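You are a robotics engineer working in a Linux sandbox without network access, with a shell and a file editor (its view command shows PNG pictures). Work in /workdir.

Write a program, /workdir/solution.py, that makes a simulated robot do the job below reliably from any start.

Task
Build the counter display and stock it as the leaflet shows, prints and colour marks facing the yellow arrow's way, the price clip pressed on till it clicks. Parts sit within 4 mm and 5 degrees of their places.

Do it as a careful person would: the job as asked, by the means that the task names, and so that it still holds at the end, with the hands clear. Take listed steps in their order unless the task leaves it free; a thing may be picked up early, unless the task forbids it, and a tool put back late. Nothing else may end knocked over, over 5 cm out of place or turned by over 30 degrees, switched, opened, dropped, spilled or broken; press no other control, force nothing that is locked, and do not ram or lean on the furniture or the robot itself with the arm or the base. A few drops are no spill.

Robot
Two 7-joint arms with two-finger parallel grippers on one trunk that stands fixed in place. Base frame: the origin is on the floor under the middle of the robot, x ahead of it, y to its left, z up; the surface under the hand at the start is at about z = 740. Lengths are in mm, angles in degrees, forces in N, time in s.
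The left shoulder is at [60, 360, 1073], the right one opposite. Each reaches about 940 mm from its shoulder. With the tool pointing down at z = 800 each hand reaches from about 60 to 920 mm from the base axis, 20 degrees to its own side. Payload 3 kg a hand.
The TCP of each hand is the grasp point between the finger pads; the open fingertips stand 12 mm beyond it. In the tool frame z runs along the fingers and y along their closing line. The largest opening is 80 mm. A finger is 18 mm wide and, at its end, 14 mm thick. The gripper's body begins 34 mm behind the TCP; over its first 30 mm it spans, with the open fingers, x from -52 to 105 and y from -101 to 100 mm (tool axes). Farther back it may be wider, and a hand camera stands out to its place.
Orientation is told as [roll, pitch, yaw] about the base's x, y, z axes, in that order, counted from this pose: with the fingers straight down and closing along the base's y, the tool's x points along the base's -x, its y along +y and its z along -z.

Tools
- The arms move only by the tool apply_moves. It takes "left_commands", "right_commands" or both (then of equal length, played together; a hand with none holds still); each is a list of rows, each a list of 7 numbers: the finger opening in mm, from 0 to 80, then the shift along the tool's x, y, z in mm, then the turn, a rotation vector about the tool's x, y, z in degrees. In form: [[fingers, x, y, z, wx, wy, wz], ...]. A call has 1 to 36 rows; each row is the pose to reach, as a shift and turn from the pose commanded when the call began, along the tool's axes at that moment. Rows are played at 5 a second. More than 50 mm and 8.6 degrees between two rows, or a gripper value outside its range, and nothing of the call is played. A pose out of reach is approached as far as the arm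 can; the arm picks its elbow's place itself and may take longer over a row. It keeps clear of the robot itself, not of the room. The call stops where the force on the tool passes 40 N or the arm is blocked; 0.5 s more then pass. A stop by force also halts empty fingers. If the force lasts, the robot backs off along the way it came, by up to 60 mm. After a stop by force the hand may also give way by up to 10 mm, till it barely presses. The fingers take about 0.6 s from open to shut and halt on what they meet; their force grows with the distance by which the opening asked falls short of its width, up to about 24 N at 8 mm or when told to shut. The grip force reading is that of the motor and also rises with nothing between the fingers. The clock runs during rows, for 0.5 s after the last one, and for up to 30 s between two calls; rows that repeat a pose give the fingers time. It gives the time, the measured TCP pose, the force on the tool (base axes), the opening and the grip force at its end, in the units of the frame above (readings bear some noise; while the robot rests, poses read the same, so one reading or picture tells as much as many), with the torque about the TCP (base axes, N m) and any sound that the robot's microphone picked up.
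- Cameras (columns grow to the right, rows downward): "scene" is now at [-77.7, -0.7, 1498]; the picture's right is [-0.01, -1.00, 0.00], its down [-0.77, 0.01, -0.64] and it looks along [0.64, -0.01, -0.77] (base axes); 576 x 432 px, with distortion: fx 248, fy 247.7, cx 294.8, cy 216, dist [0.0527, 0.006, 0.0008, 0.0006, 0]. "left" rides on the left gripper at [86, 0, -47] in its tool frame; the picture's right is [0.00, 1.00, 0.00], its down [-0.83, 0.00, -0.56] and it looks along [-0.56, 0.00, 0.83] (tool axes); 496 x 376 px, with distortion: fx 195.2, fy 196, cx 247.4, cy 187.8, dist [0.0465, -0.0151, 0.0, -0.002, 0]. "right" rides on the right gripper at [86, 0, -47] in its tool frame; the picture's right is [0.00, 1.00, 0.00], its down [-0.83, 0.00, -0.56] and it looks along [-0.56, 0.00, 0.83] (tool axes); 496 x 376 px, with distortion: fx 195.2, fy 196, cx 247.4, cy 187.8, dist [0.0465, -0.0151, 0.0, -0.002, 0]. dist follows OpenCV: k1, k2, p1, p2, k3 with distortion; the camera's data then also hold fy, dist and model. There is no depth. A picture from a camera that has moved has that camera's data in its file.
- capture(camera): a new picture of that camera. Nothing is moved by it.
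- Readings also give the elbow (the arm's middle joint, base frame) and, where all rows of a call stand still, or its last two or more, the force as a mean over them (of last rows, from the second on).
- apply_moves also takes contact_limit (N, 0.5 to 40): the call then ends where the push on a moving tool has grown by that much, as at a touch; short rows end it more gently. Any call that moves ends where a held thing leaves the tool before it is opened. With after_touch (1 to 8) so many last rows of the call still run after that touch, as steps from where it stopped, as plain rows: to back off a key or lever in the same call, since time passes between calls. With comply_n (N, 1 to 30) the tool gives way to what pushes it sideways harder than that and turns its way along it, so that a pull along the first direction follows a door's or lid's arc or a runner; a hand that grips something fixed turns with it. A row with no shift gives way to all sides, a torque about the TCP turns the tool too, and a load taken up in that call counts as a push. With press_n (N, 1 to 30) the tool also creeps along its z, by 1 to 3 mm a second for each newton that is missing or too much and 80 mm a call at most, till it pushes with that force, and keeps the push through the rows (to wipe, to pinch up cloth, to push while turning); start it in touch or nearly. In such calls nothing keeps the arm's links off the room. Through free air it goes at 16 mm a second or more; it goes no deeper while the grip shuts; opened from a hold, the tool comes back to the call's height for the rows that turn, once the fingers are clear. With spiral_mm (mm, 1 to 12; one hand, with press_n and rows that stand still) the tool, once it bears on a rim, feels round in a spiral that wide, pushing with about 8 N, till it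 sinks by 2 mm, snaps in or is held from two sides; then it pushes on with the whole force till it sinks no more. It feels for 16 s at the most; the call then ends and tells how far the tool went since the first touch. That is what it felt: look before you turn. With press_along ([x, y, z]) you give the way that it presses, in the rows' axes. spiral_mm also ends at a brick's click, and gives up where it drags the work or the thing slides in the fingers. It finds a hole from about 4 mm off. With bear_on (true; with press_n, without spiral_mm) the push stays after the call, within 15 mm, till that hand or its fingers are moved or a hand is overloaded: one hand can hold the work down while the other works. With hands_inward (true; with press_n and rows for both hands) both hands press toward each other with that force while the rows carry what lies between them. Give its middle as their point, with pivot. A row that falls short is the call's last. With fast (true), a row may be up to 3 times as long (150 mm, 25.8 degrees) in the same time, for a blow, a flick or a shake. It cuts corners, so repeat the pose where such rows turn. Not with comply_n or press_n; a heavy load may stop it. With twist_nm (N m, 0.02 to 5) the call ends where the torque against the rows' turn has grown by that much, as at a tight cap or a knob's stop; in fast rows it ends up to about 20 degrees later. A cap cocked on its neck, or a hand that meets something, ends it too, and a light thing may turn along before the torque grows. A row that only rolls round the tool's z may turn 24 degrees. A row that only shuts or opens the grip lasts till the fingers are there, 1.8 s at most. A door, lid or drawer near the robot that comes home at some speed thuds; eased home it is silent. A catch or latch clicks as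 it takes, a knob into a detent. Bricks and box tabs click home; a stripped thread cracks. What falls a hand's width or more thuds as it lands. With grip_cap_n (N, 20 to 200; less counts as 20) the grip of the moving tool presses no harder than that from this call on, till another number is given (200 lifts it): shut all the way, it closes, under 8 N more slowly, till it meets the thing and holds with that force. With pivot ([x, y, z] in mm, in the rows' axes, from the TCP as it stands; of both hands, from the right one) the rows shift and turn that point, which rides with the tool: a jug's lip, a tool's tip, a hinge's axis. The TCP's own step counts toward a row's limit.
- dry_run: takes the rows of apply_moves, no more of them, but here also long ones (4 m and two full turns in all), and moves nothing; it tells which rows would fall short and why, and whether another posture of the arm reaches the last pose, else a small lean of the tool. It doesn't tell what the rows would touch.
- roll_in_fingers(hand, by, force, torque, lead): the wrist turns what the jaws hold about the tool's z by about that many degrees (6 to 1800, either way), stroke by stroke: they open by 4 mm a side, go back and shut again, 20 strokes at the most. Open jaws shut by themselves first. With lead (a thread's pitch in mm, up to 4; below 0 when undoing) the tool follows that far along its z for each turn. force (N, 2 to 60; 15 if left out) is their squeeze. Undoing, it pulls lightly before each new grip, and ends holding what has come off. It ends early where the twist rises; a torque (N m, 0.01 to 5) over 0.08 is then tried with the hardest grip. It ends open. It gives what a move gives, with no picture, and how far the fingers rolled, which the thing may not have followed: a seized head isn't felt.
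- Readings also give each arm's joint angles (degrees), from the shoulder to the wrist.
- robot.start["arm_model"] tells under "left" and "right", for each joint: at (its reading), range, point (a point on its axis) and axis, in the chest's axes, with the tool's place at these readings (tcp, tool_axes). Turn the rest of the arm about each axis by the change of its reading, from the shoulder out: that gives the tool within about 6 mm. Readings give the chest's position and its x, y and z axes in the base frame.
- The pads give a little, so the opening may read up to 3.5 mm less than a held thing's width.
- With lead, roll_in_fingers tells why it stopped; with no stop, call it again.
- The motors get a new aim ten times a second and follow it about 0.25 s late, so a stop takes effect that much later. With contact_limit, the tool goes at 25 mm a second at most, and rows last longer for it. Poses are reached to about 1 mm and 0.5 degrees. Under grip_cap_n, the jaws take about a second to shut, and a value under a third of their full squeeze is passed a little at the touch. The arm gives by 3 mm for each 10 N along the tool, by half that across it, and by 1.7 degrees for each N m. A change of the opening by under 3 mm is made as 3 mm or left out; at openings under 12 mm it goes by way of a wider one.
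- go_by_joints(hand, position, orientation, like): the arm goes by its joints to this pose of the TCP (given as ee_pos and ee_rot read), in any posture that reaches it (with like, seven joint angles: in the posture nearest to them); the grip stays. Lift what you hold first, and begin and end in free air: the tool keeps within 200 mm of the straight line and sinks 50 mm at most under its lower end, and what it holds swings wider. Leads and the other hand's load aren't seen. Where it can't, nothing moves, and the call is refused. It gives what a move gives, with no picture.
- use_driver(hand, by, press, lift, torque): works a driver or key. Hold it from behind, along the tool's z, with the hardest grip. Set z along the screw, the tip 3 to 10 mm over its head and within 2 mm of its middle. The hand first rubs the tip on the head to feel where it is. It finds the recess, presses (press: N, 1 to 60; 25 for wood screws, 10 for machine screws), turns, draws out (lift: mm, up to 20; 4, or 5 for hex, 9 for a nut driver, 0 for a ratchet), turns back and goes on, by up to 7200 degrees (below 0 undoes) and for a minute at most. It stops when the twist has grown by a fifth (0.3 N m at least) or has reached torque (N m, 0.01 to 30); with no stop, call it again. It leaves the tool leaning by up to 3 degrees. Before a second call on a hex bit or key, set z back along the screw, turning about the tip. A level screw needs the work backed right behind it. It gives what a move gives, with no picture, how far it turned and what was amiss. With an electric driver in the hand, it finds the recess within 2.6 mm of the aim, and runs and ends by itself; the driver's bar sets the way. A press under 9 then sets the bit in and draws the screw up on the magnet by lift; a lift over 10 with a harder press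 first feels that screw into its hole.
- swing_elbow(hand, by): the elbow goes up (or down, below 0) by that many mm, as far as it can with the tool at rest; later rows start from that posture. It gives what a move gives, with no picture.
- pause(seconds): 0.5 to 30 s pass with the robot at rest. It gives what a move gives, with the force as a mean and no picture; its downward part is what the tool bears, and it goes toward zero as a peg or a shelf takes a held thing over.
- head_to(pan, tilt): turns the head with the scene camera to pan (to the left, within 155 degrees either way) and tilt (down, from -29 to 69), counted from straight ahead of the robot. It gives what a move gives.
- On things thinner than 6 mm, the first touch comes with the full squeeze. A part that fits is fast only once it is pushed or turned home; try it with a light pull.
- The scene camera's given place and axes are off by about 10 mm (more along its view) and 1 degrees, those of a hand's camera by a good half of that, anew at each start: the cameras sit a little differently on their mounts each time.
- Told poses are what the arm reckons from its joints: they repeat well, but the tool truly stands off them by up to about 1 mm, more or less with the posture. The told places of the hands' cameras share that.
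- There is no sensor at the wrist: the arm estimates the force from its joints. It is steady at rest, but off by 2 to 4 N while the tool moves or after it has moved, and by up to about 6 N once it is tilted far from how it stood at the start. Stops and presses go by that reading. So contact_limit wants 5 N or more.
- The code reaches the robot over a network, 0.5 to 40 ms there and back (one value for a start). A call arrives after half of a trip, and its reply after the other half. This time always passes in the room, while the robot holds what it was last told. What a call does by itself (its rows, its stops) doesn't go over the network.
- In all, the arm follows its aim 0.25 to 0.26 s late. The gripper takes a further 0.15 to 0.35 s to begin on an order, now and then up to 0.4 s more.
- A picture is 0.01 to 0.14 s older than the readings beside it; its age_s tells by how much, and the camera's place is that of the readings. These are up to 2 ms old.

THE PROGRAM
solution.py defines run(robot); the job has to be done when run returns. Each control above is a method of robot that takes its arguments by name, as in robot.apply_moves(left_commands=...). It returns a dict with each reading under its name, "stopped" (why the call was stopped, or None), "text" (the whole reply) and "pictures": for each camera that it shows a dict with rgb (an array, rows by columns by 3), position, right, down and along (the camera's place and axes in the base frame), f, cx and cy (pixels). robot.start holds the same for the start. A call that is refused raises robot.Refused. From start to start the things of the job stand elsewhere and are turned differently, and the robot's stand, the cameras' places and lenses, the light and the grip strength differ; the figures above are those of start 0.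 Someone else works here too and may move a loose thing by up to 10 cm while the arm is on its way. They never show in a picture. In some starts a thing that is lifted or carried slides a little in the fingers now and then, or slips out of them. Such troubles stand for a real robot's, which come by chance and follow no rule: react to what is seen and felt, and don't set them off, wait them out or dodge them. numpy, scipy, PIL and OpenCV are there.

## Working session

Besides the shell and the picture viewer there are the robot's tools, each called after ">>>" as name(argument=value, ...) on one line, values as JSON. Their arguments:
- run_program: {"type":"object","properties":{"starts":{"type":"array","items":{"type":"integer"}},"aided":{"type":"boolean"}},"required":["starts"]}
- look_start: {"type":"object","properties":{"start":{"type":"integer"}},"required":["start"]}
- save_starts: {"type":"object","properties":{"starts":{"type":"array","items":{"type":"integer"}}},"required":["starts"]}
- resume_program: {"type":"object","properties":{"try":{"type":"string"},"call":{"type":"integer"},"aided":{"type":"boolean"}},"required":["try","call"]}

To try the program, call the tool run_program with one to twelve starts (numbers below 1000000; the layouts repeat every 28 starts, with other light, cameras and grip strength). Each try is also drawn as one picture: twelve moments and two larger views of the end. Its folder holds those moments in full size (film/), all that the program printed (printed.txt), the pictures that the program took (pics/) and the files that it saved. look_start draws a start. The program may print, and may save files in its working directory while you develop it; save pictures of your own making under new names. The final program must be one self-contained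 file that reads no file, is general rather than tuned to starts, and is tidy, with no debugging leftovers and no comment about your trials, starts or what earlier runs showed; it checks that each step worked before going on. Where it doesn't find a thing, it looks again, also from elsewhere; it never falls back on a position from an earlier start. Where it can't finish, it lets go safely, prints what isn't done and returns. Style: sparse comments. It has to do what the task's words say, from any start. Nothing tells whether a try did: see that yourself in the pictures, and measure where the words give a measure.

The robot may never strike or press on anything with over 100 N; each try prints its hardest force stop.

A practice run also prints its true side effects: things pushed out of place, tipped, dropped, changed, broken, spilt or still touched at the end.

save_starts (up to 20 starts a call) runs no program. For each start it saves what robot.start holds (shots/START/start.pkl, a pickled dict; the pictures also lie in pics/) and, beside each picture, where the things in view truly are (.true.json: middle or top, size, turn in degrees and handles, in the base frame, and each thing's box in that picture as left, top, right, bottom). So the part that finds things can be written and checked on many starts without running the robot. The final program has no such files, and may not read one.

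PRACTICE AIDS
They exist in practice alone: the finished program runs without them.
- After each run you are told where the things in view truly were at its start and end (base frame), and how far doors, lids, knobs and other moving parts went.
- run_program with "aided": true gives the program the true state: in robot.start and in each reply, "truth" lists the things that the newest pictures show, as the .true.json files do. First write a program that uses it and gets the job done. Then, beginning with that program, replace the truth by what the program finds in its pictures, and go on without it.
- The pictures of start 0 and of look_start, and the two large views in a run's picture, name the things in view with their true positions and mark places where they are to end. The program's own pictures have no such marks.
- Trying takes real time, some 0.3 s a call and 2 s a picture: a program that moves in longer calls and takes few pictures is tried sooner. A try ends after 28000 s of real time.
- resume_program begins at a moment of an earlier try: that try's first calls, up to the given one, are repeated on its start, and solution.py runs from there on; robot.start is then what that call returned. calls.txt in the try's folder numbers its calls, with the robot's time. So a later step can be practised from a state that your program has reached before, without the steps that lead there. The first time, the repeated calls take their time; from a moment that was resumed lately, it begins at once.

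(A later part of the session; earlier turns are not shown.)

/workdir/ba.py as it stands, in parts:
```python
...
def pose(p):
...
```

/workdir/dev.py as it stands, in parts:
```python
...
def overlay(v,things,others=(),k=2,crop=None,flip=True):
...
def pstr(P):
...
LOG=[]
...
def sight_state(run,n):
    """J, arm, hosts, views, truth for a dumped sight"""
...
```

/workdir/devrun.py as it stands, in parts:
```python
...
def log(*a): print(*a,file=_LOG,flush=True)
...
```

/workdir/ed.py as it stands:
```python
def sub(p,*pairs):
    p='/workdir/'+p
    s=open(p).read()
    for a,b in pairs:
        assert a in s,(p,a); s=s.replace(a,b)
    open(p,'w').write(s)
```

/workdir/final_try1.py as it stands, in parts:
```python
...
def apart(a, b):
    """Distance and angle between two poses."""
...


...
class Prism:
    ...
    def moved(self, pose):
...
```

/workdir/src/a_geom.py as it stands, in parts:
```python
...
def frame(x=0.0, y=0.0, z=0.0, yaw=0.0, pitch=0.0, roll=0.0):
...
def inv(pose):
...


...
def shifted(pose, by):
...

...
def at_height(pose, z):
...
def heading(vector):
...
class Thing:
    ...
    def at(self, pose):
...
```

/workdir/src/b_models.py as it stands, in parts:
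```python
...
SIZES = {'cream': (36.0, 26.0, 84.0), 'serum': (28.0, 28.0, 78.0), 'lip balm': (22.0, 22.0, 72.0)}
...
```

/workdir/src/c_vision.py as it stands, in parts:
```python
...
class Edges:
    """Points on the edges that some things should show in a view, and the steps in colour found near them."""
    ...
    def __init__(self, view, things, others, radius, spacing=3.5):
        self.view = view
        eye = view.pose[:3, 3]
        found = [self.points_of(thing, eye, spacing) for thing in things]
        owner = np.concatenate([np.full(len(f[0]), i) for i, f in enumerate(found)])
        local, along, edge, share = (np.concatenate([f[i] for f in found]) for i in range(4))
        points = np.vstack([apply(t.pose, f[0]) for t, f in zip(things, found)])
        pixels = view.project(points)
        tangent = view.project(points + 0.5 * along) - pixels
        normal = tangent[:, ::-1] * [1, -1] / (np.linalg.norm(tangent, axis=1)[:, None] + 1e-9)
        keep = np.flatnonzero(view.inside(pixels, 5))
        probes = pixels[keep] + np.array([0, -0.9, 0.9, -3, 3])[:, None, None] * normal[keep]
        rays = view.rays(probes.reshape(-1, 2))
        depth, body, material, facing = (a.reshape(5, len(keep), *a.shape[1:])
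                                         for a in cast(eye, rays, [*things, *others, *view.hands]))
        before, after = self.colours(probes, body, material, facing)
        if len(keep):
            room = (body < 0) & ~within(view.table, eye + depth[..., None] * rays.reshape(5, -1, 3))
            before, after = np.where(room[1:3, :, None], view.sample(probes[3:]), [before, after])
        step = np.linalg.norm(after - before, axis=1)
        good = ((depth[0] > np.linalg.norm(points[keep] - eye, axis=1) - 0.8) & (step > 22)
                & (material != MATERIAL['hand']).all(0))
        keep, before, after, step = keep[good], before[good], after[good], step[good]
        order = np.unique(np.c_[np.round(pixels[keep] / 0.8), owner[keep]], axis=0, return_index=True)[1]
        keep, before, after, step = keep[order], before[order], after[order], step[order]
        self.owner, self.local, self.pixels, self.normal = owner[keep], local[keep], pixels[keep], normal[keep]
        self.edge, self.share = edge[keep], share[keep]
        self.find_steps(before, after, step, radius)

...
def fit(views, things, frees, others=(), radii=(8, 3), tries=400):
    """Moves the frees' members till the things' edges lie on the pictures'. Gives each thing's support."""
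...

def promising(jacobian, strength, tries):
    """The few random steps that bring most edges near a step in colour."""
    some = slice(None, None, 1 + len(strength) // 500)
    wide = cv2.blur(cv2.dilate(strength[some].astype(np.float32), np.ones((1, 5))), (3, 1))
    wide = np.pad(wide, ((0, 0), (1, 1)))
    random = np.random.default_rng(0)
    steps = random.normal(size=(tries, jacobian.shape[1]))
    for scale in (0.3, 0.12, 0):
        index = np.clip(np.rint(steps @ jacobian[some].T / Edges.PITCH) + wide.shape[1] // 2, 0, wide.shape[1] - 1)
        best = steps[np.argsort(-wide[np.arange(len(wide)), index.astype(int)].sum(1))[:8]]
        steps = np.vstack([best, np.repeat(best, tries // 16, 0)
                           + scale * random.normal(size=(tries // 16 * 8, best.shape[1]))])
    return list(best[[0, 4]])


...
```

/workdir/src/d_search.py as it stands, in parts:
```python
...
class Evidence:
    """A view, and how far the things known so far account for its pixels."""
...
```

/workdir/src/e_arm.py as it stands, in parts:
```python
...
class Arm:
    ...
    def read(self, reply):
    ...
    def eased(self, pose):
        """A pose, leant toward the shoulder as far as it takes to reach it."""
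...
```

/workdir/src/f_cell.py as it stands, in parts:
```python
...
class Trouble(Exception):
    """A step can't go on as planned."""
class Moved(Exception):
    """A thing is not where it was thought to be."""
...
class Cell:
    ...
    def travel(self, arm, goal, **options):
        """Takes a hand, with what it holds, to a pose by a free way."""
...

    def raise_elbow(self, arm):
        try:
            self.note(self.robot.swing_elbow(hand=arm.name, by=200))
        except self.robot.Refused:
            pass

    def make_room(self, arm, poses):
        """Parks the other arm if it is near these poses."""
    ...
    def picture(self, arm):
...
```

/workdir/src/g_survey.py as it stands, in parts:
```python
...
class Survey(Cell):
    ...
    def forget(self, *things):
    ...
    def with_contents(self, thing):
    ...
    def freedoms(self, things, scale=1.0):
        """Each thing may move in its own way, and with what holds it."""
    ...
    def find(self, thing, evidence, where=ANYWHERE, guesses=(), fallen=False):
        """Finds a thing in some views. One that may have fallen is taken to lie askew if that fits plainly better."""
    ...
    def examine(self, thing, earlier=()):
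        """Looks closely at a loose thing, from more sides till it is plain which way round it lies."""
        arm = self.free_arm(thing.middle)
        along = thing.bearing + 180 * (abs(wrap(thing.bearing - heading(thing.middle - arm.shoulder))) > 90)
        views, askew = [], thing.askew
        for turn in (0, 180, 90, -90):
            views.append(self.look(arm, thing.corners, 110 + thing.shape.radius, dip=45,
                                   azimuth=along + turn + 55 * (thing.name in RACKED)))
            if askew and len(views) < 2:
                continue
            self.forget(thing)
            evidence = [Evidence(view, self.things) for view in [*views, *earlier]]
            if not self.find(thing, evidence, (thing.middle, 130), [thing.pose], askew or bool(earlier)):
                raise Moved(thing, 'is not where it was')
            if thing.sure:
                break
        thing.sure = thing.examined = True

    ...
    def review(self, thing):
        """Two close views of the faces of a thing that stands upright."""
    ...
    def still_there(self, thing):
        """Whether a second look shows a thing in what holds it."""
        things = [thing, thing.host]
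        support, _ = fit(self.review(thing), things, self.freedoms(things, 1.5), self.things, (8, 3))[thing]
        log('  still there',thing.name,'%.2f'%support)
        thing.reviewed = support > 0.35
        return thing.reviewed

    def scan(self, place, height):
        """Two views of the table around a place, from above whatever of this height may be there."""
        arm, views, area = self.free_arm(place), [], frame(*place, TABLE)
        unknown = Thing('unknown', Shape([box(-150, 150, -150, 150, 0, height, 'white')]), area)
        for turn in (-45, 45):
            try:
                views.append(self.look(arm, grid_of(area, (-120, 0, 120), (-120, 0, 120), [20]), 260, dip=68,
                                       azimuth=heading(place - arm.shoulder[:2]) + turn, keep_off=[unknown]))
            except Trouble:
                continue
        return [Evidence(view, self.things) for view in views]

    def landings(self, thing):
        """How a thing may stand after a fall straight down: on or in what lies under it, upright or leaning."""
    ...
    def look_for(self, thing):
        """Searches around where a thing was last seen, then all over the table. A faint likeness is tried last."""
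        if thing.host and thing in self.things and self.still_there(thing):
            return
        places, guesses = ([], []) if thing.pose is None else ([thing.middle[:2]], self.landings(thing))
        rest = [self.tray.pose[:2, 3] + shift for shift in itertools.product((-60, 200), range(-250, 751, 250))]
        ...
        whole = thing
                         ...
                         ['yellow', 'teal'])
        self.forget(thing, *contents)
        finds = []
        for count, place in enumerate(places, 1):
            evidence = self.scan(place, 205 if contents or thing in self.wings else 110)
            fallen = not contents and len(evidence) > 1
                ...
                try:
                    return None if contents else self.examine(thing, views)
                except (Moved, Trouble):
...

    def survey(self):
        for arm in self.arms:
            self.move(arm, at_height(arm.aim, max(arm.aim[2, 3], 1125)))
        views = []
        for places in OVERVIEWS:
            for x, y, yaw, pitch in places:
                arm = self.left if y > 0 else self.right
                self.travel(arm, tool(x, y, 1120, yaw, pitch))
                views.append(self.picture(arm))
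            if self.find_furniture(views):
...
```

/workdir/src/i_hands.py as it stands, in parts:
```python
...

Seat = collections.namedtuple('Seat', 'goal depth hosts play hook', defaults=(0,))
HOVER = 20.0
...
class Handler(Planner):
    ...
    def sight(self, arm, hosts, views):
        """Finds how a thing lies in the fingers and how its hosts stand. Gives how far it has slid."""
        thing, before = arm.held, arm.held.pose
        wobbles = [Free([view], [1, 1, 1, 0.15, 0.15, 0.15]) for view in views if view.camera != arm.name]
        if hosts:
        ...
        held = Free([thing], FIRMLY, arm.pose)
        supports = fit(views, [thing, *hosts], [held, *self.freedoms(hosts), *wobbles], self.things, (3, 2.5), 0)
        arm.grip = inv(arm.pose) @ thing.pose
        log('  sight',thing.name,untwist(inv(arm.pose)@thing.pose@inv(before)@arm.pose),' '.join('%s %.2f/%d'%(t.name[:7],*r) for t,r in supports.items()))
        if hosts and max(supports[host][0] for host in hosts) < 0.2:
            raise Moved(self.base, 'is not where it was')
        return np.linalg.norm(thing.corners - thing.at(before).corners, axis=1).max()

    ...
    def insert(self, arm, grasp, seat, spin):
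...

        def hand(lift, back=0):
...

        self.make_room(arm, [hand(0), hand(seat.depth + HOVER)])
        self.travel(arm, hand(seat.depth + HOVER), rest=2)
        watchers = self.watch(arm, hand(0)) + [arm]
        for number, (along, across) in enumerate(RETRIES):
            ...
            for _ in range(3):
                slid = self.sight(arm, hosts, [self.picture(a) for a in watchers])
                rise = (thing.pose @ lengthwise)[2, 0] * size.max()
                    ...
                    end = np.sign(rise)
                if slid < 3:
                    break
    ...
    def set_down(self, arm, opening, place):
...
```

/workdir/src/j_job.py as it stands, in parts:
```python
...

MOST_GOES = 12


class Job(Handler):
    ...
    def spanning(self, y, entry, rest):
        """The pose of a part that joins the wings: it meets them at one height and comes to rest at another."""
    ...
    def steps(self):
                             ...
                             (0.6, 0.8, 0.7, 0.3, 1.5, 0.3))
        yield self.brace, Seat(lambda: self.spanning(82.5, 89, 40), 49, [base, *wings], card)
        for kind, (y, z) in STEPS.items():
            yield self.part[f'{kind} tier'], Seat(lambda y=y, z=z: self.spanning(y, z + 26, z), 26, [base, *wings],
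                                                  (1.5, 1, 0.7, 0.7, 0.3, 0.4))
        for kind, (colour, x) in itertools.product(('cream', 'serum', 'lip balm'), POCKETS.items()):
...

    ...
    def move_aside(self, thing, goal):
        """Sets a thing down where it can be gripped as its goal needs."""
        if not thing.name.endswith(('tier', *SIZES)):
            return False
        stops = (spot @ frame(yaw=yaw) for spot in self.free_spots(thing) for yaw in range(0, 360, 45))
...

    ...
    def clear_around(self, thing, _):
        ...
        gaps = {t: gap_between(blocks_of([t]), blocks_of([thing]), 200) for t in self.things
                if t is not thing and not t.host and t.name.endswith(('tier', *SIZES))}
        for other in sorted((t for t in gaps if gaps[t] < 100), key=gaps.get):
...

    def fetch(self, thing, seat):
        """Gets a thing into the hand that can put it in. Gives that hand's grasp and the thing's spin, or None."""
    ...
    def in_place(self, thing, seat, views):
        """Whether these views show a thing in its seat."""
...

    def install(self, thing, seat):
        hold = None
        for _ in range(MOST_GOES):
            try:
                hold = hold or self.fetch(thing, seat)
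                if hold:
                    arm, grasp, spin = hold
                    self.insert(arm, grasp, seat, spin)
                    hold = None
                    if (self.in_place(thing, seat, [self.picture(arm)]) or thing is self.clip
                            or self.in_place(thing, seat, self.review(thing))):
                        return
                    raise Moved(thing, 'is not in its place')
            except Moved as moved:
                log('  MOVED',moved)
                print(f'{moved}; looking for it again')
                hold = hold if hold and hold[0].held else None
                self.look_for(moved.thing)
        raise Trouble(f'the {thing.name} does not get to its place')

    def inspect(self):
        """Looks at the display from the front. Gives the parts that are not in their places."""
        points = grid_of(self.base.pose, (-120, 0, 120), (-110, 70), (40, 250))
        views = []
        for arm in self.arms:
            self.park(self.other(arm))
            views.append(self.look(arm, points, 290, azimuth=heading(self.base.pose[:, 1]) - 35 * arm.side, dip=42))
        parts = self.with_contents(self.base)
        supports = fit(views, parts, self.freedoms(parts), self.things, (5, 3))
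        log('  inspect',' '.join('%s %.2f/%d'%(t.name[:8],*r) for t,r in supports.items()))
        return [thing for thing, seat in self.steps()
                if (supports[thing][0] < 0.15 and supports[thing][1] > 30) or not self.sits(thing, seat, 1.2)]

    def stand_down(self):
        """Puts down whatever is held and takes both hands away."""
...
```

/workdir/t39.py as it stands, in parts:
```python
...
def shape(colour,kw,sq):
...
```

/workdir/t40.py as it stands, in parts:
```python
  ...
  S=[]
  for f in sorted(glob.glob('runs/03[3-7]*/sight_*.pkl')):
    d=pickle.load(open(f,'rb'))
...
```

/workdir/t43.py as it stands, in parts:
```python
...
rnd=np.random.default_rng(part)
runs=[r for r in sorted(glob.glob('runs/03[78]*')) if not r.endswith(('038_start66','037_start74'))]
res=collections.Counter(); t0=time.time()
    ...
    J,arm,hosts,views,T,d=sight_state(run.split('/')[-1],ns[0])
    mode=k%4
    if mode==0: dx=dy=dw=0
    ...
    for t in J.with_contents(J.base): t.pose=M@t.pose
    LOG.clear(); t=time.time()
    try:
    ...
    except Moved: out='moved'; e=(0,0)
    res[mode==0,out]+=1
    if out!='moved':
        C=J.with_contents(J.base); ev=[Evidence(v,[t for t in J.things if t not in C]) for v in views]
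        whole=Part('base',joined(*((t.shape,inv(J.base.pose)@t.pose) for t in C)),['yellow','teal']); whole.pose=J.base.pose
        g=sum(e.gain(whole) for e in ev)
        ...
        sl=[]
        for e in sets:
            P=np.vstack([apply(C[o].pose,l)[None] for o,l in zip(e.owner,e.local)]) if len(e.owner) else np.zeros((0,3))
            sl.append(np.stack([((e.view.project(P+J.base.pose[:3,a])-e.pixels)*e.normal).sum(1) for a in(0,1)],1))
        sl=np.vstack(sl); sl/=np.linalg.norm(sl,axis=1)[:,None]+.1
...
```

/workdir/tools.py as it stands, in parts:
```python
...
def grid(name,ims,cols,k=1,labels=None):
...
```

```bash
cd /workdir && sed -i 's/for e in sets:/for E in sets:/; s/zip(e.owner,e.local)\]) if len(e.owner)/zip(E.owner,E.local)]) if len(E.owner)/; s/((e.view.project(P+J.base.pose\[:3,a\])-e.pixels)\*e.normal)/((E.view.project(P+J.base.pose[:3,a])-E.pixels)*E.normal)/' t43.py && (python t43.py 0 60 > o0.txt 2>&1 &  python t43.py 1 60 > o1.txt 2>&1; wait); cat o0.txt o1.txt | sort -k2,2 -k3,3n | cut -c1-200
```

```text
{(True, 'ok'): 15, (False, 'WRONG'): 22, (False, 'moved'): 20, (False, 'ok'): 3} 213s
{(True, 'ok'): 15, (False, 'ok'): 3, (False, 'WRONG'): 16, (False, 'moved'): 25} 195s
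S WRONG 0 off 107 share 0.37 sup 0.26 eig 0.05 0.45 stay 2660 found 29651 ratio 11.14 apart 107 true 0 1.2s
S WRONG 0 off 13 share 0.57 sup 0.41 eig 0.16 0.50 stay 27804 found 38310 ratio 1.38 apart 13 true 1 1.2s
S WRONG 0 off 19 share 0.38 sup 0.20 eig 0.14 0.21 stay 8359 found 20037 ratio 2.40 apart 35 true 18 1.3s
S WRONG 0 off 23 share 0.40 sup 0.36 eig 0.01 0.49 stay 19379 found 27241 ratio 1.41 apart 23 true 1 1.4s
S WRONG 0 off 28 share 0.38 sup 0.38 eig 0.14 0.49 stay 16312 found 31748 ratio 1.95 apart 28 true 1 1.4s
S WRONG 0 off 3 share 0.55 sup 0.34 eig 0.30 0.38 stay 26782 found 26428 ratio 0.99 apart 2 true 2 1.4s
S WRONG 0 off 39 share 0.51 sup 0.24 eig 0.01 0.25 stay 13339 found 29175 ratio 2.19 apart 39 true 0 1.1s
S WRONG 0 off 4 share 0.52 sup 0.47 eig 0.25 0.55 stay 35036 found 33486 ratio 0.96 apart 1 true 2 1.3s
S WRONG 0 off 40 share 0.22 sup 0.30 eig 0.07 0.42 stay 7962 found 34864 ratio 4.38 apart 40 true 1 1.5s
S WRONG 1 off 11 share 0.49 sup 0.44 eig 0.19 0.60 stay 18461 found 27907 ratio 1.51 apart 10 true 1 1.2s
S WRONG 1 off 24 share 0.51 sup 0.42 eig 0.02 0.61 stay 19303 found 30716 ratio 1.59 apart 25 true 1 1.5s
S WRONG 1 off 26 share 0.36 sup 0.25 eig 0.11 0.44 stay 3968 found 13821 ratio 3.48 apart 30 true 5 1.1s
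S WRONG 1 off 27 share 0.42 sup 0.44 eig 0.04 0.62 stay 14960 found 28055 ratio 1.88 apart 27 true 0 1.1s
S WRONG 1 off 33 share 0.36 sup 0.33 eig 0.04 0.46 stay 9379 found 25465 ratio 2.71 apart 33 true 0 1.3s
S WRONG 2 off 11 share 0.47 sup 0.32 eig 0.13 0.49 stay 13817 found 179 ratio 0.01 apart 73 true 72 2.2s
S WRONG 2 off 15 share 0.42 sup 0.35 eig 0.04 0.43 stay 7455 found 14634 ratio 1.96 apart 15 true 0 1.7s
S WRONG 2 off 19 share 0.30 sup 0.27 eig 0.03 0.42 stay 3747 found 15694 ratio 4.19 apart 19 true 0 1.8s
S WRONG 2 off 23 share 0.52 sup 0.43 eig 0.08 0.57 stay 10427 found 18244 ratio 1.75 apart 23 true 0 1.3s
S WRONG 2 off 38 share 0.20 sup 0.25 eig 0.04 0.38 stay 2334 found 15706 ratio 6.73 apart 38 true 0 1.3s
S WRONG 2 off 38 share 0.31 sup 0.31 eig 0.02 0.42 stay 4303 found 11514 ratio 2.67 apart 39 true 1 1.1s
S WRONG 2 off 38 share 0.57 sup 0.38 eig 0.02 0.52 stay 8089 found 15247 ratio 1.88 apart 39 true 0 1.4s
S WRONG 3 off 12 share 0.50 sup 0.33 eig 0.20 0.43 stay 11185 found 0 ratio 0.00 apart 112 true 112 1.0s
S WRONG 3 off 30 share 0.31 sup 0.10 eig 0.06 0.12 stay 2208 found 0 ratio 0.00 apart 33 true 54 1.6s
S WRONG 3 off 36 share 0.27 sup 0.21 eig 0.07 0.34 stay 5673 found 0 ratio 0.00 apart 67 true 79 1.9s
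S WRONG 5 off 15 share 0.31 sup 0.10 eig 0.07 0.12 stay 1656 found 0 ratio 0.00 apart 111 true 98 3.4s
S WRONG 5 off 21 share 0.31 sup 0.13 eig 0.06 0.13 stay 2868 found 0 ratio 0.00 apart 95 true 79 2.8s
S WRONG 5 off 28 share 0.18 sup 0.07 eig 0.04 0.10 stay 886 found 0 ratio 0.00 apart 84 true 60 2.9s
S WRONG 5 off 3 share 0.45 sup 0.34 eig 0.30 0.33 stay 11056 found 0 ratio 0.00 apart 117 true 120 3.3s
S WRONG 5 off 4 share 0.46 sup 0.31 eig 0.22 0.40 stay 9979 found 15123 ratio 1.52 apart 4 true 0 3.1s
S WRONG 5 off 40 share 0.43 sup 0.24 eig 0.04 0.34 stay 6434 found 14460 ratio 2.25 apart 38 true 2 2.1s
S WRONG 8 off 16 share 0.04 sup 0.15 eig 0.04 0.19 stay 98 found 3807 ratio 38.17 apart 16 true 1 2.9s
S WRONG 8 off 30 share -0.02 sup 0.11 eig 0.06 0.12 stay 0 found 16163 ratio 16163.12 apart 30 true 1 3.0s
S WRONG 16 off 15 share 0.06 sup 0.10 eig 0.10 0.10 stay 0 found 6859 ratio 6859.04 apart 16 true 2 3.0s
S WRONG 16 off 16 share 0.16 sup 0.23 eig 0.09 0.33 stay 1939 found 19150 ratio 9.87 apart 15 true 1 3.3s
S WRONG 16 off 25 share 0.07 sup 0.14 eig 0.05 0.18 stay 179 found 8586 ratio 47.48 apart 24 true 3 2.4s
S WRONG 16 off 4 share 0.35 sup 0.54 eig 0.48 0.59 stay 16492 found 16418 ratio 1.00 apart 1 true 4 3.3s
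S WRONG 16 off 67 share -0.11 sup 0.14 eig 0.11 0.16 stay 0 found 9189 ratio 9189.60 apart 66 true 2 3.0s
S WRONG 16 off 7 share 0.34 sup 0.39 eig 0.31 0.43 stay 8253 found 11480 ratio 1.39 apart 7 true 0 2.4s
S ok 0 off 0 share 0.56 sup 0.60 eig 0.59 0.65 stay 39070 found 39246 ratio 1.00 apart 0 true 0 1.1s
S ok 0 off 0 share 0.60 sup 0.45 eig 0.34 0.49 stay 35827 found 33259 ratio 0.93 apart 3 true 3 1.2s
S ok 0 off 0 share 0.62 sup 0.49 eig 0.22 0.59 stay 40995 found 13815 ratio 0.34 apart 34 true 34 1.5s
S ok 0 off 0 share 0.62 sup 0.49 eig 0.35 0.54 stay 37768 found 29272 ratio 0.78 apart 0 true 0 1.3s
S ok 0 off 0 share 0.62 sup 0.53 eig 0.49 0.54 stay 47210 found 30014 ratio 0.64 apart 1 true 1 1.2s
S ok 0 off 0 share 0.65 sup 0.60 eig 0.54 0.62 stay 31769 found 31818 ratio 1.00 apart 0 true 0 1.1s
S ok 1 off 0 share 0.58 sup 0.60 eig 0.40 0.72 stay 30278 found 30306 ratio 1.00 apart 0 true 0 1.3s
S ok 1 off 0 share 0.62 sup 0.57 eig 0.38 0.70 stay 30924 found 30893 ratio 1.00 apart 0 true 0 1.3s
S ok 2 off 0 share 0.47 sup 0.57 eig 0.56 0.59 stay 15764 found 15758 ratio 1.00 apart 0 true 0 1.4s
S ok 2 off 0 share 0.47 sup 0.57 eig 0.56 0.59 stay 15773 found 15755 ratio 1.00 apart 0 true 0 1.3s
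S ok 2 off 0 share 0.47 sup 0.57 eig 0.56 0.59 stay 15773 found 15755 ratio 1.00 apart 0 true 0 1.4s
S ok 2 off 0 share 0.51 sup 0.55 eig 0.54 0.55 stay 15687 found 15803 ratio 1.01 apart 0 true 0 1.3s
S ok 2 off 0 share 0.51 sup 0.55 eig 0.54 0.55 stay 15687 found 15803 ratio 1.01 apart 0 true 0 1.6s
S ok 2 off 0 share 0.56 sup 0.58 eig 0.54 0.61 stay 18896 found 18990 ratio 1.00 apart 0 true 0 1.6s
S ok 2 off 0 share 0.56 sup 0.58 eig 0.55 0.61 stay 19055 found 19311 ratio 1.01 apart 0 true 0 1.9s
S ok 2 off 0 share 0.58 sup 0.54 eig 0.50 0.57 stay 16497 found 16522 ratio 1.00 apart 0 true 0 1.4s
S ok 3 off 0 share 0.49 sup 0.56 eig 0.56 0.56 stay 25065 found 25074 ratio 1.00 apart 0 true 0 1.5s
S ok 3 off 0 share 0.50 sup 0.49 eig 0.47 0.51 stay 12554 found 12604 ratio 1.00 apart 0 true 0 1.8s
S ok 3 off 0 share 0.50 sup 0.49 eig 0.47 0.51 stay 12554 found 12604 ratio 1.00 apart 0 true 0 1.9s
S ok 3 off 0 share 0.50 sup 0.49 eig 0.47 0.51 stay 12593 found 12618 ratio 1.00 apart 0 true 0 1.6s
S ok 3 off 0 share 0.50 sup 0.60 eig 0.56 0.63 stay 27732 found 27680 ratio 1.00 apart 0 true 0 1.7s
S ok 3 off 0 share 0.50 sup 0.60 eig 0.56 0.63 stay 27732 found 27680 ratio 1.00 apart 0 true 0 1.7s
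S ok 3 off 0 share 0.56 sup 0.50 eig 0.46 0.53 stay 26876 found 26904 ratio 1.00 apart 0 true 0 1.7s
S ok 3 off 0 share 0.60 sup 0.60 eig 0.56 0.62 stay 36953 found 36943 ratio 1.00 apart 0 true 0 2.0s
S ok 5 off 0 share 0.49 sup 0.55 eig 0.53 0.59 stay 21090 found 21044 ratio 1.00 apart 0 true 0 2.9s
S ok 5 off 0 share 0.50 sup 0.52 eig 0.46 0.57 stay 18964 found 18956 ratio 1.00 apart 0 true 0 2.9s
S ok 5 off 0 share 0.50 sup 0.52 eig 0.46 0.57 stay 18964 found 18956 ratio 1.00 apart 0 true 0 3.0s
S ok 5 off 0 share 0.53 sup 0.53 eig 0.49 0.54 stay 19586 found 0 ratio 0.00 apart 49 true 49 2.7s
S ok 8 off 0 share 0.45 sup 0.61 eig 0.59 0.61 stay 26101 found 25992 ratio 1.00 apart 0 true 0 3.6s
S ok 8 off 0 share 0.48 sup 0.58 eig 0.53 0.62 stay 22578 found 22558 ratio 1.00 apart 0 true 0 2.6s
S ok 8 off 0 share 0.52 sup 0.60 eig 0.58 0.65 stay 24556 found 24505 ratio 1.00 apart 0 true 0 2.8s
S ok 16 off 0 share 0.34 sup 0.41 eig 0.37 0.51 stay 9017 found 9005 ratio 1.00 apart 0 true 0 3.0s
S ok 16 off 0 share 0.34 sup 0.57 eig 0.55 0.61 stay 14464 found 14348 ratio 0.99 apart 0 true 0 2.4s
S ok 16 off 0 share 0.34 sup 0.57 eig 0.55 0.61 stay 14464 found 14348 ratio 0.99 apart 0 true 0 2.9s
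S ok 16 off 0 share 0.34 sup 0.57 eig 0.55 0.61 stay 14464 found 14348 ratio 0.99 apart 0 true 0 3.1s
S ok 16 off 0 share 0.37 sup 0.61 eig 0.60 0.62 stay 20603 found 20403 ratio 0.99 apart 0 true 0 3.5s
```

```bash
cd /workdir && python - <<'E'
from ed import sub
sub('src/c_vision.py',("self.edge, self.share = edge[keep], share[keep]","self.edge, self.share, self.along = edge[keep], share[keep], along[keep]"),
("def promising(jacobian","""def crosswise(views, things, others):
    \"\"\"The support of the edges that run along the first thing's x or along its y, whichever is less.\"\"\"
    sets = [Edges(view, things, [t for t in others if t not in things], 2.5) for view in views]
    match = np.concatenate([(e.strength * np.exp(-0.5 * (e.place / 0.8) ** 2)).max(1, initial=0) for e in sets])
    runs = (np.vstack([e.along for e in sets]) @ things[0].pose[:3, :2]) ** 2
    return ((match @ runs + 10) / (runs.sum(0) + 20)).min()


def promising(jacobian"""))
s=open('t42.py').read()
s=s.replace("    res[mode==0,out]+=1\n","""    res[mode==0,out]+=1
    if out=='WRONG': print('S',out,step,'off %.0f'%e[0],'cross %.2f'%crosswise(views,J.with_contents(J.base),J.things),'shift %.1f'%apart(J.base.pose,B0)[0])
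    continue
""").replace("    LOG.clear();","    B0=J.base.pose; LOG.clear();").replace("mode=k%4","mode=1+k%3")
open('t43.py','w').write(s)
E
cat > t44.py <<'E'
from dev import *
import sys
out=[]
for run in sorted(glob.glob('runs/03[78]*'))[int(sys.argv[1])::2]:
    if run.endswith(('038_start66','037_start74')): continue
    for f in sorted(glob.glob(run+'/sight_*.pkl')):
        d=pickle.load(open(f,'rb'))
        if not d['hosts']: continue
        J,arm,hosts,views,T,d=sight_state(run.split('/')[-1],d['np']); B0=J.base.pose
        for t in J.things: t.pose=d['after'][t.name]
        print('%.2f %.1f %s %d %s %d'%(crosswise(views,J.with_contents(J.base),J.things),apart(B0,J.base.pose)[0],run[5:],d['np'],d['held'].replace(' ','_'),len(views)))
E
(python t44.py 0 > o0.txt 2>&1 &  python t44.py 1 > o1.txt 2>&1; wait); cat o0.txt o1.txt | wc -l;  cat o0.txt o1.txt | sort -n | head -14; echo; cat o0.txt o1.txt | sort -k2,2nr | head -8
(python t43.py 0 45 > o0.txt 2>&1 &  python t43.py 1 45 > o1.txt 2>&1; wait); cat o0.txt o1.txt | sort -k7,7nr | head -20
```

```text
642
0.15 2.8 037_start82 27 near_wing 2
0.16 3.0 037_start67 144 topper 2
0.18 0.3 037_start67 50 serum_tier 2
0.18 1.9 037_start82 21 clip 2
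0.19 0.3 037_start57 136 topper 2
0.19 0.9 038_start91 44 lip_balm_tier 2
0.19 1.7 037_start76 149 topper 2
0.19 1.8 037_start82 25 near_wing 2
0.19 3.8 037_start57 134 topper 2
0.20 0.1 038_start86 128 topper 2
0.20 0.2 038_start88 145 topper 2
0.20 3.1 037_start76 54 serum_tier 2
0.21 1.0 037_start83 138 topper 2
0.21 1.4 038_start92 58 cream_tier 2

0.35 4.9 037_start67 36 brace 2
0.25 4.5 037_start66 21 clip 2
0.57 4.4 038_start88 80 green_cream 2
0.44 4.1 037_start61 28 far_wing 2
0.32 4.0 037_start61 37 brace 2
0.27 3.9 038_start86 126 topper 2
0.30 3.9 037_start76 19 clip 2
0.32 3.9 037_start82 130 topper 2
S WRONG 3 off 4 cross 0.43 shift 7.8
S WRONG 0 off 2 cross 0.39 shift 9.6
S WRONG 16 off 9 cross 0.37 shift 4.5
S WRONG 8 off 8 cross 0.35 shift 4.0
S WRONG 16 off 4 cross 0.30 shift 6.7
S WRONG 3 off 7 cross 0.23 shift 4.5
S WRONG 0 off 2 cross 0.21 shift 8.2
S WRONG 16 off 6 cross 0.21 shift 6.5
S WRONG 16 off 4 cross 0.20 shift 1.6
S WRONG 2 off 3 cross 0.18 shift 9.8
S WRONG 2 off 12 cross 0.16 shift 5.5
S WRONG 1 off 16 cross 0.15 shift 5.7
S WRONG 2 off 14 cross 0.14 shift 4.3
S WRONG 0 off 16 cross 0.13 shift 4.6
S WRONG 16 off 16 cross 0.13 shift 3.6
S WRONG 2 off 16 cross 0.12 shift 1.6
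S WRONG 3 off 16 cross 0.12 shift 3.5
S WRONG 3 off 19 cross 0.11 shift 3.1
S WRONG 8 off 18 cross 0.11 shift 5.0
S WRONG 1 off 20 cross 0.10 shift 2.3
```

```bash
cd /workdir && cat > t45.py <<'E'
from dev import *
import sys
ims=[]
for a in sys.argv[1:]:
    run,n=a.split(':')
    J,arm,hosts,views,T,d=sight_state(run,int(n))
    for t in J.things: t.pose=d['after'][t.name]
    C=J.with_contents(J.base)
    for v in views: ims.append(overlay(v,C,J.things,2))
grid('a',ims,2,.8)
E
python t45.py 037_start82:21 037_start82:27; grep -n "sight\|lowered" runs/037_start82/log.txt | head -12 | cut -c1-170; grep -i "base" runs/037_start82/*.txt | grep -v "log.txt" | head -5 | cut -c1-300
```

```text
154:  sight clip [-0.8  0.5 -0.4  0.5 -0.9  0.2] clip 0.70/126
172:  sight clip [-0.   0.4 -0.2 -0.7 -0.4 -0.5] clip 0.58/152 base 0.49/1644
177:  lowered clip left 2.0
212:  sight near wing [-0.5  0.2 -0.9  0.3  0.1  0.4] near wi 0.63/401 base 0.47/1138
215:  lowered near wing left 0.8
220:  sight near wing [ 1.9 -0.   0.5 -0.1  0.1 -0.1] near wi 0.65/353 base 0.49/1075
249:  sight far wing [ 0.5  0.2  0.4  0.1 -0.3  0.2] far win 0.65/334 base 0.48/712
252:  lowered far wing left -0.0
257:  sight far wing [-0.1  0.  -0.1  0.2  0.1  0.1] far win 0.57/264 base 0.47/741
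301:  sight brace [ 0.6  0.2 -0.3  0.1 -0.3  0.1] brace 0.61/221 base 0.41/804 near wi 0.53/727 far win 0.50/339
304:  lowered brace left 0.2
309:  sight brace [-0.3  0.   0.7  0.   0.1  0.1] brace 0.57/158 base 0.46/444 near wi 0.58/401 far win 0.55/299
```

View /workdir/v/a.png

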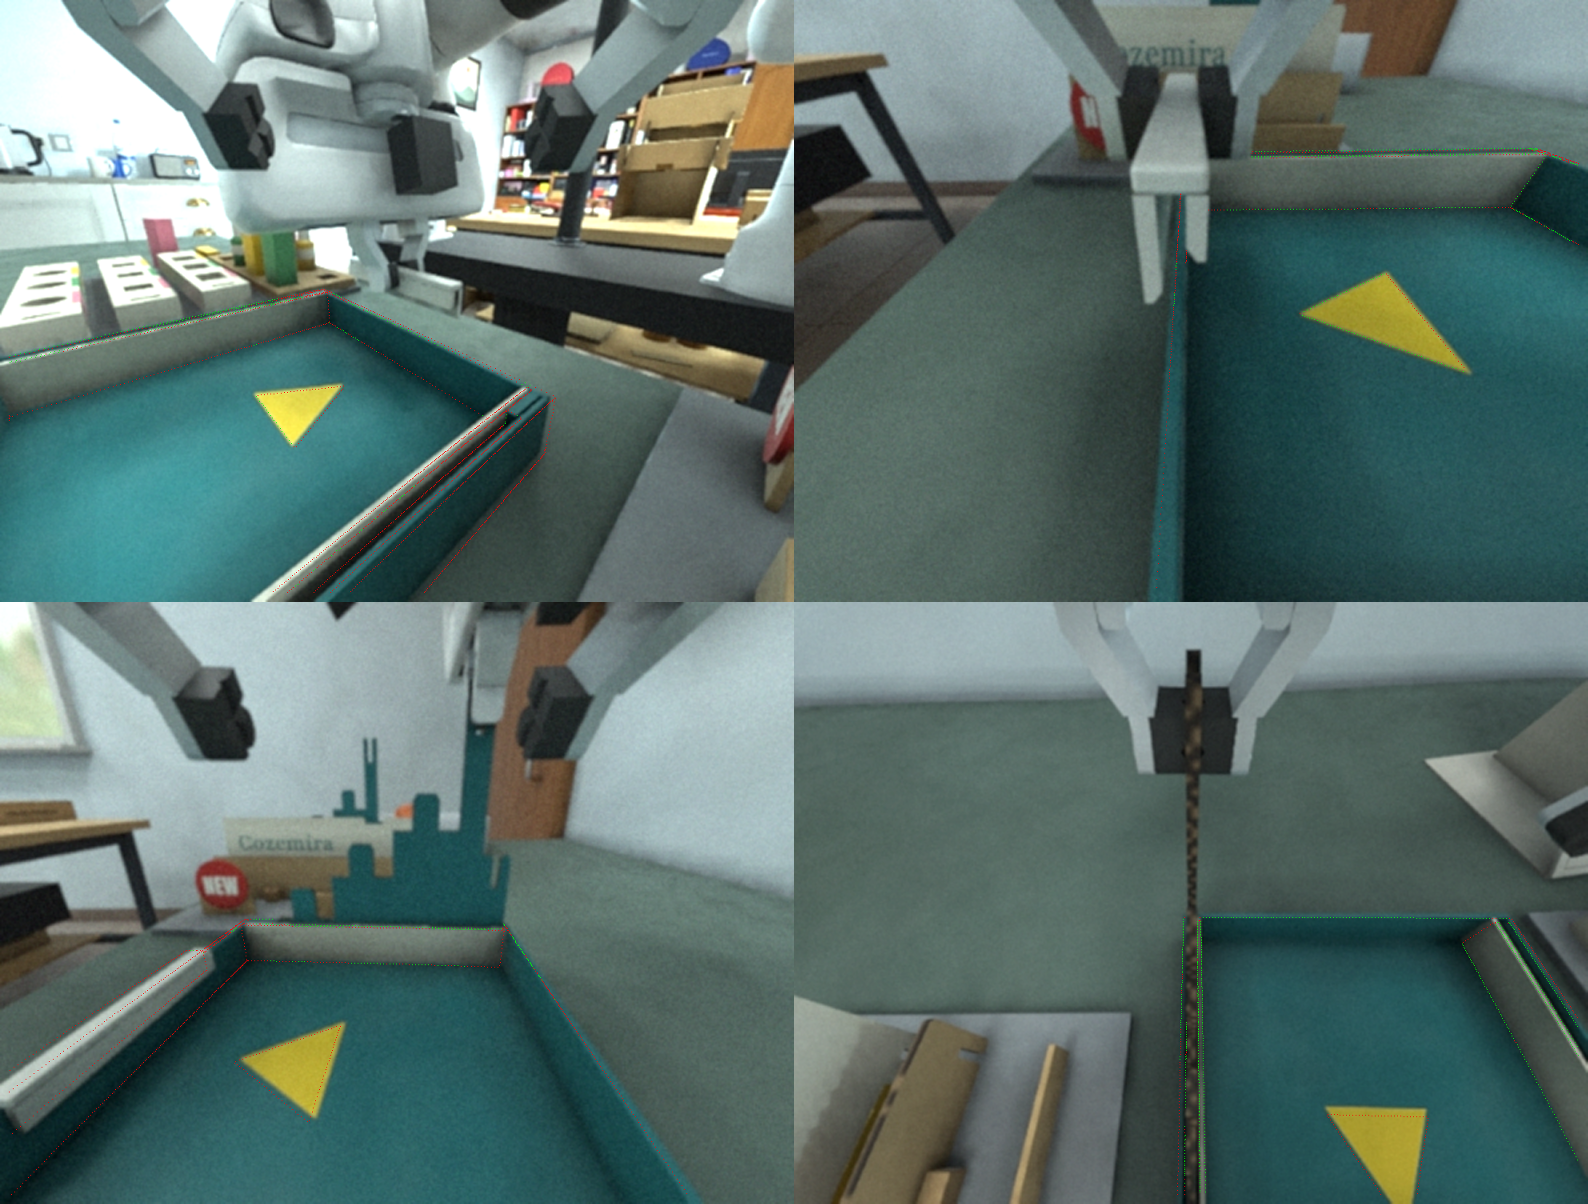

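```bash
cd /workdir && cat > t44.py <<'E'
from dev import *
import sys
L=sorted([l.split() for l in open('cross_all.txt')],key=lambda l:float(l[0]))[:70]
for l in L[int(sys.argv[1])::2]:
    J,arm,hosts,views,T,d=sight_state(l[2],int(l[3])); B0=J.base.pose
    J.sight(arm,hosts,views)
    print('%.2f'%crosswise(views,J.with_contents(J.base),J.things),*l)
E
cat > t46.py <<'E'
from dev import *
import sys
for run in sorted(glob.glob('runs/03[78]*'))[int(sys.argv[1])::2]:
    if run.endswith(('038_start66','037_start74')): continue
    for f in sorted(glob.glob(run+'/sight_*.pkl')):
        d=pickle.load(open(f,'rb'))
        if not d['hosts']: continue
        J,arm,hosts,views,T,d=sight_state(run.split('/')[-1],d['np']); B0=J.base.pose
        for t in J.things: t.pose=d['after'][t.name]
        print('%.2f %.1f %s %d %s %d'%(crosswise(views,J.with_contents(J.base),J.things),apart(B0,J.base.pose)[0],run[5:],d['np'],d['held'].replace(' ','_'),len(views)))
E
(python t46.py 0 > o0.txt 2>&1 &  python t46.py 1 > o1.txt 2>&1; wait); cat o0.txt o1.txt > cross_all.txt; (python t44.py 0 > o0.txt 2>&1 &  python t44.py 1 > o1.txt 2>&1; wait); cat o0.txt o1.txt | sort -n | head -14
```

```text
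0.19 0.20 3.1 037_start76 54 serum_tier 2
0.20 0.21 1.4 038_start92 58 cream_tier 2
0.24 0.16 3.0 037_start67 144 topper 2
0.24 0.18 1.9 037_start82 21 clip 2
0.24 0.22 0.2 037_start57 80 yellow_cream 2
0.24 0.28 0.8 037_start61 157 topper 2
0.25 0.30 2.0 038_start91 129 topper 2
0.26 0.18 0.3 037_start67 50 serum_tier 2
0.26 0.20 0.2 038_start88 145 topper 2
0.26 0.21 3.5 038_start88 143 topper 2
0.26 0.31 1.9 038_start91 131 topper 2
0.27 0.20 0.1 038_start86 128 topper 2
0.28 0.19 1.7 037_start76 149 topper 2
0.29 0.27 0.8 038_start74 65 cream_tier 2
```

```bash
cd /workdir && python - <<'E'
from ed import sub
sub('src/i_hands.py',
("'goal depth hosts play hook', defaults=(0,))","'goal depth hosts play hook aside', defaults=(0, 0))"),
('''        """Finds how a thing lies in the fingers and how its hosts stand. Gives how far it has slid."""
        thing, before = arm.held, arm.held.pose
''','''        """Finds how a thing lies in the fingers and how its hosts stand. Gives the most that any has shifted."""
        thing = arm.held
        before = {t: t.corners for t in (thing, *hosts)}
        log_before=thing.pose
'''),
("        supports = fit(views, [thing, *hosts], [held,","        r=fit(views, [thing, *hosts], [held,"),
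("thing.pose@inv(before)@arm.pose),' '.join('%s %.2f/%d'%(t.name[:7],*r) for t,r in supports.items()))","thing.pose@inv(log_before)@arm.pose),' '.join('%s %.2f/%d'%(t.name[:7],*q) for t,q in r.items()),hosts and 'cross %.2f'%crosswise(views, self.with_contents(self.base), self.things))"),
("        if hosts and max(supports[host][0] for host in hosts) < 0.2:\n","        if hosts and crosswise(views, self.with_contents(self.base), self.things) < 0.17:\n"),
("        return np.linalg.norm(thing.corners - thing.at(before).corners, axis=1).max()","        return max(np.linalg.norm(t.corners - corners, axis=1).max() for t, corners in before.items())"),
("""        self.make_room(arm, [hand(0), hand(seat.depth + HOVER)])
        self.travel(arm, hand(seat.depth + HOVER), rest=2)
""","""        self.make_room(arm, [hand(0), hand(seat.depth + HOVER)])
        self.travel(arm, hand(seat.depth + HOVER, seat.aside), rest=2)
"""),
("""                slid = self.sight(arm, hosts, [self.picture(a) for a in watchers])""","""                shift = self.sight(arm, hosts, [self.picture(a) for a in watchers])"""),
("                if slid < 3:","                if shift < 3:"),
)
sub('src/g_survey.py',("205 if contents or thing in self.wings else 110","max(110, whole.shape.high[2] + 5)"))
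sub('src/f_cell.py',("    def raise_elbow(self, arm):",'''    def swing_out(self, arm):
        """Takes a hand with its load up and round to its own side."""
        about = frame(*arm.shoulder[:2])
        turn = frame(yaw=35 * arm.side - heading(arm.aim[:3, 3] - arm.shoulder))
        self.travel(arm, arm.eased(about @ turn @ inv(about) @ at_height(arm.aim, 1100)))

    def raise_elbow(self, arm):'''))
sub('src/j_job.py',("""                hold = hold if hold and hold[0].held else None
""","""                hold = hold if hold and hold[0].held else None
                if hold:
                    self.swing_out(hold[0])
"""))
E
cat build.py; grep -n "def corners" -A6 src/a_geom.py; grep -n "HOVER\|def choose" src/h_plan.py; sed -n '/def choose/,/^    def /p' src/h_plan.py
```

```text
import sys,glob,re
src=''.join(open(f).read() for f in sorted(glob.glob('/workdir/src/[a-y]_*.py')))
if len(sys.argv)>1: src+=open('/workdir/devrun.py').read()+''.join(open(f).read() for f in sys.argv[1:])
else:
    src+=open('/workdir/src/z_run.py').read()
    src=re.sub(r'(?m)^ *log\(.*\n','',src); src=re.sub(r'(?m)^( *)r=',r'\1',src)
open('/workdir/solution.py','w').write(src); compile(src,'solution.py','exec'); print(len(src.split('\n')),'lines')
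199:    def corners(self):
200-        return apply(self.pose, self.shape.corners)
201-
202-    @property
203-    def bounds(self):
204-        return Ball(self.middle, self.shape.radius)
205-
164:    def choose(self, thing, plans, hover=30):
    def choose(self, thing, plans, hover=30):
        """The first plan that works out; a twisted arm is straightened for it."""
        first, second = ([plan for plan in plans if (plan.arm is plans[0].arm) == same] for same in (True, False))
        for plan in first[:4] + second[:4] + first[4:16:2] + second[4:16:2]:
            self.park(self.other(plan.arm))
            if self.twisted(plan.arm):
                self.park(plan.arm)
            if self.feasible(thing, plan, hover):
                log('  plan',thing.name,plan.arm.name,'%.1f'%plan.cost,pstr(plan.grasp.pose@DOWN),'of',len(plans))
                return plan
        return None

    def bare(self, place, radius=55):
```

```bash
cd /workdir && sed -i 's/log\\(.\*\\n/log[(_].*\\n/' build.py && grep -n "re.sub" build.py && python - <<'E'
from ed import sub
sub('src/i_hands.py',("        if hosts and crosswise(views, self.with_contents(self.base), self.things) < 0.17:\n",
"        if hosts and not self.base.reviewed and crosswise(views, self.with_contents(self.base), self.things) < 0.17:\n"))
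sub('src/g_survey.py',
('''        """Whether a second look shows a thing in what holds it."""
        things = [thing, thing.host]
        support, _ = fit(self.review(thing), things, self.freedoms(things, 1.5), self.things, (8, 3))[thing]
        log('  still there',thing.name,'%.2f'%support)
        thing.reviewed = support > 0.35
''','''        """Whether a second look shows a thing in what holds it, or the base where it was."""
        things, views = [thing, thing.host] if thing.host else self.with_contents(thing), self.review(thing)
        support, _ = fit(views, things, self.freedoms(things, 1.5), self.things, (8, 3))[thing]
        log('  still there',thing.name,'%.2f %.2f'%(support,crosswise(views, things, self.things)))
        thing.reviewed = support > 0.35 if thing.host else crosswise(views, things, self.things) > 0.3
'''),
("        return [Evidence(view, self.things) for view in views]\n\n    def landings","        return views\n\n    def landings"),
("        if thing.host and thing in self.things and self.still_there(thing):","        if (thing.host or thing is self.base) and thing in self.things and self.still_there(thing):"),
("        self.forget(thing, *contents)\n","        self.forget(thing)\n"),
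("""            evidence = self.scan(place, max(110, whole.shape.high[2] + 5))
            fallen = not contents and len(evidence) > 1
            if evidence and self.find(whole, evidence, (place, 230), guesses * (fallen and count < 4), fallen):
                finds.append((whole.merit, whole.pose, whole.askew, [e.view for e in evidence]))
                finds.sort(key=lambda find: find[0])
                self.forget(whole)
""","""            views = self.scan(place, max(110, whole.shape.high[2] + 5))
            fallen = thing is not self.base and len(views) > 1
            self.forget(*contents)
            evidence = [Evidence(view, self.things) for view in views]
            if views and self.find(whole, evidence, (place, 230), guesses * (fallen and count < 4), fallen):
                finds.append((whole.merit, whole.pose, whole.askew, views))
                finds.sort(key=lambda find: find[0])
                self.forget(whole)
            self.things += contents
"""),
("                    return None if contents else self.examine(thing, views)","                    return None if thing is self.base else self.examine(thing, views)"),
)
sub('src/j_job.py',
("Seat(lambda: self.spanning(82.5, 89, 40), 49, [base, *wings], card)","Seat(lambda: self.spanning(82.5, 89, 40), 49, [base, *wings], card, aside=5)"),
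("(1.5, 1, 0.7, 0.7, 0.3, 0.4))","(1.5, 1, 0.7, 0.7, 0.3, 0.4), aside=-8 * (kind == 'cream'))"),
("MOST_GOES = 12\n","MOST_GOES = 14\nMOST_TROUBLES = 3\n"))
s=open('src/j_job.py').read()
a,b=s.index("    def install("),s.index("    def inspect(")
s=s[:a]+'''    def install(self, thing, seat):
        """Gets a thing into its seat. After a setback, what is in doubt is looked for before the next go."""
        hold = doubted = None
        troubles, self.base.reviewed = 0, False
        for _ in range(MOST_GOES):
            try:
                if hold:
                    self.swing_out(hold[0])
                if doubted:
                    self.look_for(doubted)
                    doubted = None
                hold = hold or self.fetch(thing, seat)
                if hold:
                    arm, grasp, spin = hold
                    self.insert(arm, grasp, seat, spin)
                    if (self.in_place(thing, seat, [self.picture(arm)]) or thing is self.clip
                            or self.in_place(thing, seat, self.review(thing))):
                        return
                    raise Moved(thing, 'is not in its place')
            except Moved as moved:
                log('  MOVED',moved)
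                print(f'Looking again, as {moved}.')
                doubted = moved.thing
            except Trouble as trouble:
                log('  TROUBLE',trouble)
                troubles += 1
                if troubles == MOST_TROUBLES or (not hold and any(arm.held for arm in self.arms)):
                    raise
                print(f'Trying again, as {trouble}.')
                doubted = doubted or (self.base if hold and hold[0].held else thing)
            hold = hold if hold and hold[0].held else None
        raise Trouble(f'the {thing.name} does not get to its place')

'''+s[b:]
open('src/j_job.py','w').write(s)
E
cat > xb.py <<'E'
_ins=Job.insert
def _ins2(J,arm,grasp,seat,spin):
    s=SHIFT.pop(arm.held.name,None)
    if s:
        M=J.base.pose@frame(s[0],s[1],0,s[2])@inv(J.base.pose); log('NOTE true base',pstr(J.base.pose))
        for t in J.with_contents(J.base): t.pose=M@t.pose
    return _ins(J,arm,grasp,seat,spin)
Job.insert=_ins2
E
cat > cfg.py <<'E'
RESUME=None; STOP=99; SEED=3; DROP=()
SHIFT={'clip':(3,-30,0),'near wing':(-45,30,9),'far wing':(1,18,0),'green cream':(-4,-14,0)}
E
python build.py cfg.py devstate.py x3.py xb.py; cat an.py
```

```text
6:    src=re.sub(r'(?m)^ *log[(_].*\n','',src); src=re.sub(r'(?m)^( *)r=',r'\1',src)
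2665 lines
# anomalies only
import sys,glob,re
for pre in sys.argv[1:]:
  for d in sorted(glob.glob(f'/workdir/runs/{pre}*')):
    try: L=open(d+'/log.txt').read().split('\n')
    except: print(d,'no log'); continue
    print('#####',d.split('/')[-1]); step='survey'; ev=[]; t=0
    def flush():
        if ev: print(' ',step,'|','; '.join(ev)[:420])
    for l in L:
        m=re.search(r' t(\d+) n',l)
        if m: t=m.group(1)
        if l.startswith('== step'): flush(); ev=[]; step=l[8:].replace('call ','@'); continue
        if l.startswith(('FAIL','DONE')): ev.insert(0,l[:130]+' t'+str(t))
        elif l.startswith('  plan') and any('DROP' in e for e in ev): ev.append('plan '+' '.join(l.split(' (')[0].split()[-3:]))
        elif l.startswith('  DROP'): ev.append('DROP')
        elif 'left the fingers' in l and ev and ev[-1]=='DROP': pass
        elif 'MOVED' in l or 'no watcher' in l or 'set down' in l or 'NOTE' in l: ev.append(l.strip())
        elif 'lowered' in l:
            if float(l.split()[-1])>2.5: ev.append('left '+l.split()[-1])
        elif l.startswith('#') and 'dry' not in l[:12]:
            if 'heard' in l and 'snap' not in l and not (ev and ev[-1]=='DROP'): ev.append(l.split()[0]+' '+l[l.index('heard'):][:50])
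            elif re.search(r'stopped|short|blocked',l) and not re.search(r"contact_limit': [568]\}",l): ev.append(l.split()[0]+' '+l[l.rindex(']')+1:].strip()[:70])
        elif l.startswith('  sight'):
            v=[float(x) for x in l[l.index('[')+1:l.index(']')].split()]; s=float(l[l.index(']'):].split('/')[0].split()[-1])
            if max(map(abs,v[:3]))>3 or max(map(abs,v[3:]))>3.5 or s<.35: ev.append('slid %s %.2f'%(' '.join('%.0f'%x for x in v),s))
        elif l.startswith('  recheck'):
            v=[float(x) for x in l[l.index('[')+1:l.index(']')].split()]; s=float(l[:l.index('[')].split()[-1])
            if max(map(abs,v[:3]))>3 or s<.35: ev.append('rechk %s %.2f'%(' '.join('%.0f'%x for x in v),s))
        elif l.startswith('  sits'):
            v=[float(x) for x in l[l.index('[')+1:l.index(']')].split()]
            if max(v[:3])>2.5 or max(v[3:])>3.5: ev.append('sits %s'%(' '.join('%.0f'%x for x in v)))
    flush()
```

```bash
cd /workdir && python - <<'E'
from ed import sub
sub('src/g_survey.py',("return None if thing is self.base else self.examine(thing, views)","return None if thing is self.base and whole.sure else self.examine(thing, views)"))
sub('src/j_job.py',
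("""                if hold:
                    self.swing_out(hold[0])
                if doubted:
""","""                if hold:
                    self.swing_out(hold[0])
                else:
                    self.put_back()
                if doubted:
"""),
("                if troubles == MOST_TROUBLES or (not hold and any(arm.held for arm in self.arms)):","                if troubles == MOST_TROUBLES:"),
('''        for arm in self.arms:
            if arm.held:
                try:
                    self.set_down(arm, min(80, arm.width + 14), self.home)
                except (Trouble, Moved) as trouble:
                    print(trouble)
            if arm.held:
''','''        try:
            self.put_back()
        except (Trouble, Moved) as trouble:
            print(f'Not put back, as {trouble}.')
        for arm in self.arms:
            if arm.held:
'''),
('''    def install(self, thing, seat):''','''    def put_back(self):
        for arm in self.arms:
            if arm.held:
                self.set_down(arm, min(80, arm.width + 14), self.home)

    def install(self, thing, seat):'''),
("not thing.name.endswith(('tier', *SIZES)):\n            return False","not thing.goods and thing not in self.tiers:\n            return False"),
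("t.name.endswith(('tier', *SIZES))}","(t.goods or t in self.tiers)}"))
s=open('an.py').read().replace("elif 'MOVED' in l or","elif 'MOVED' in l or 'TROUBLE' in l or 'still there base' in l or 'found base' in l or"); open('an.py','w').write(s)
E
python build.py cfg.py devstate.py x3.py xb.py
```

```text
2671 lines
```

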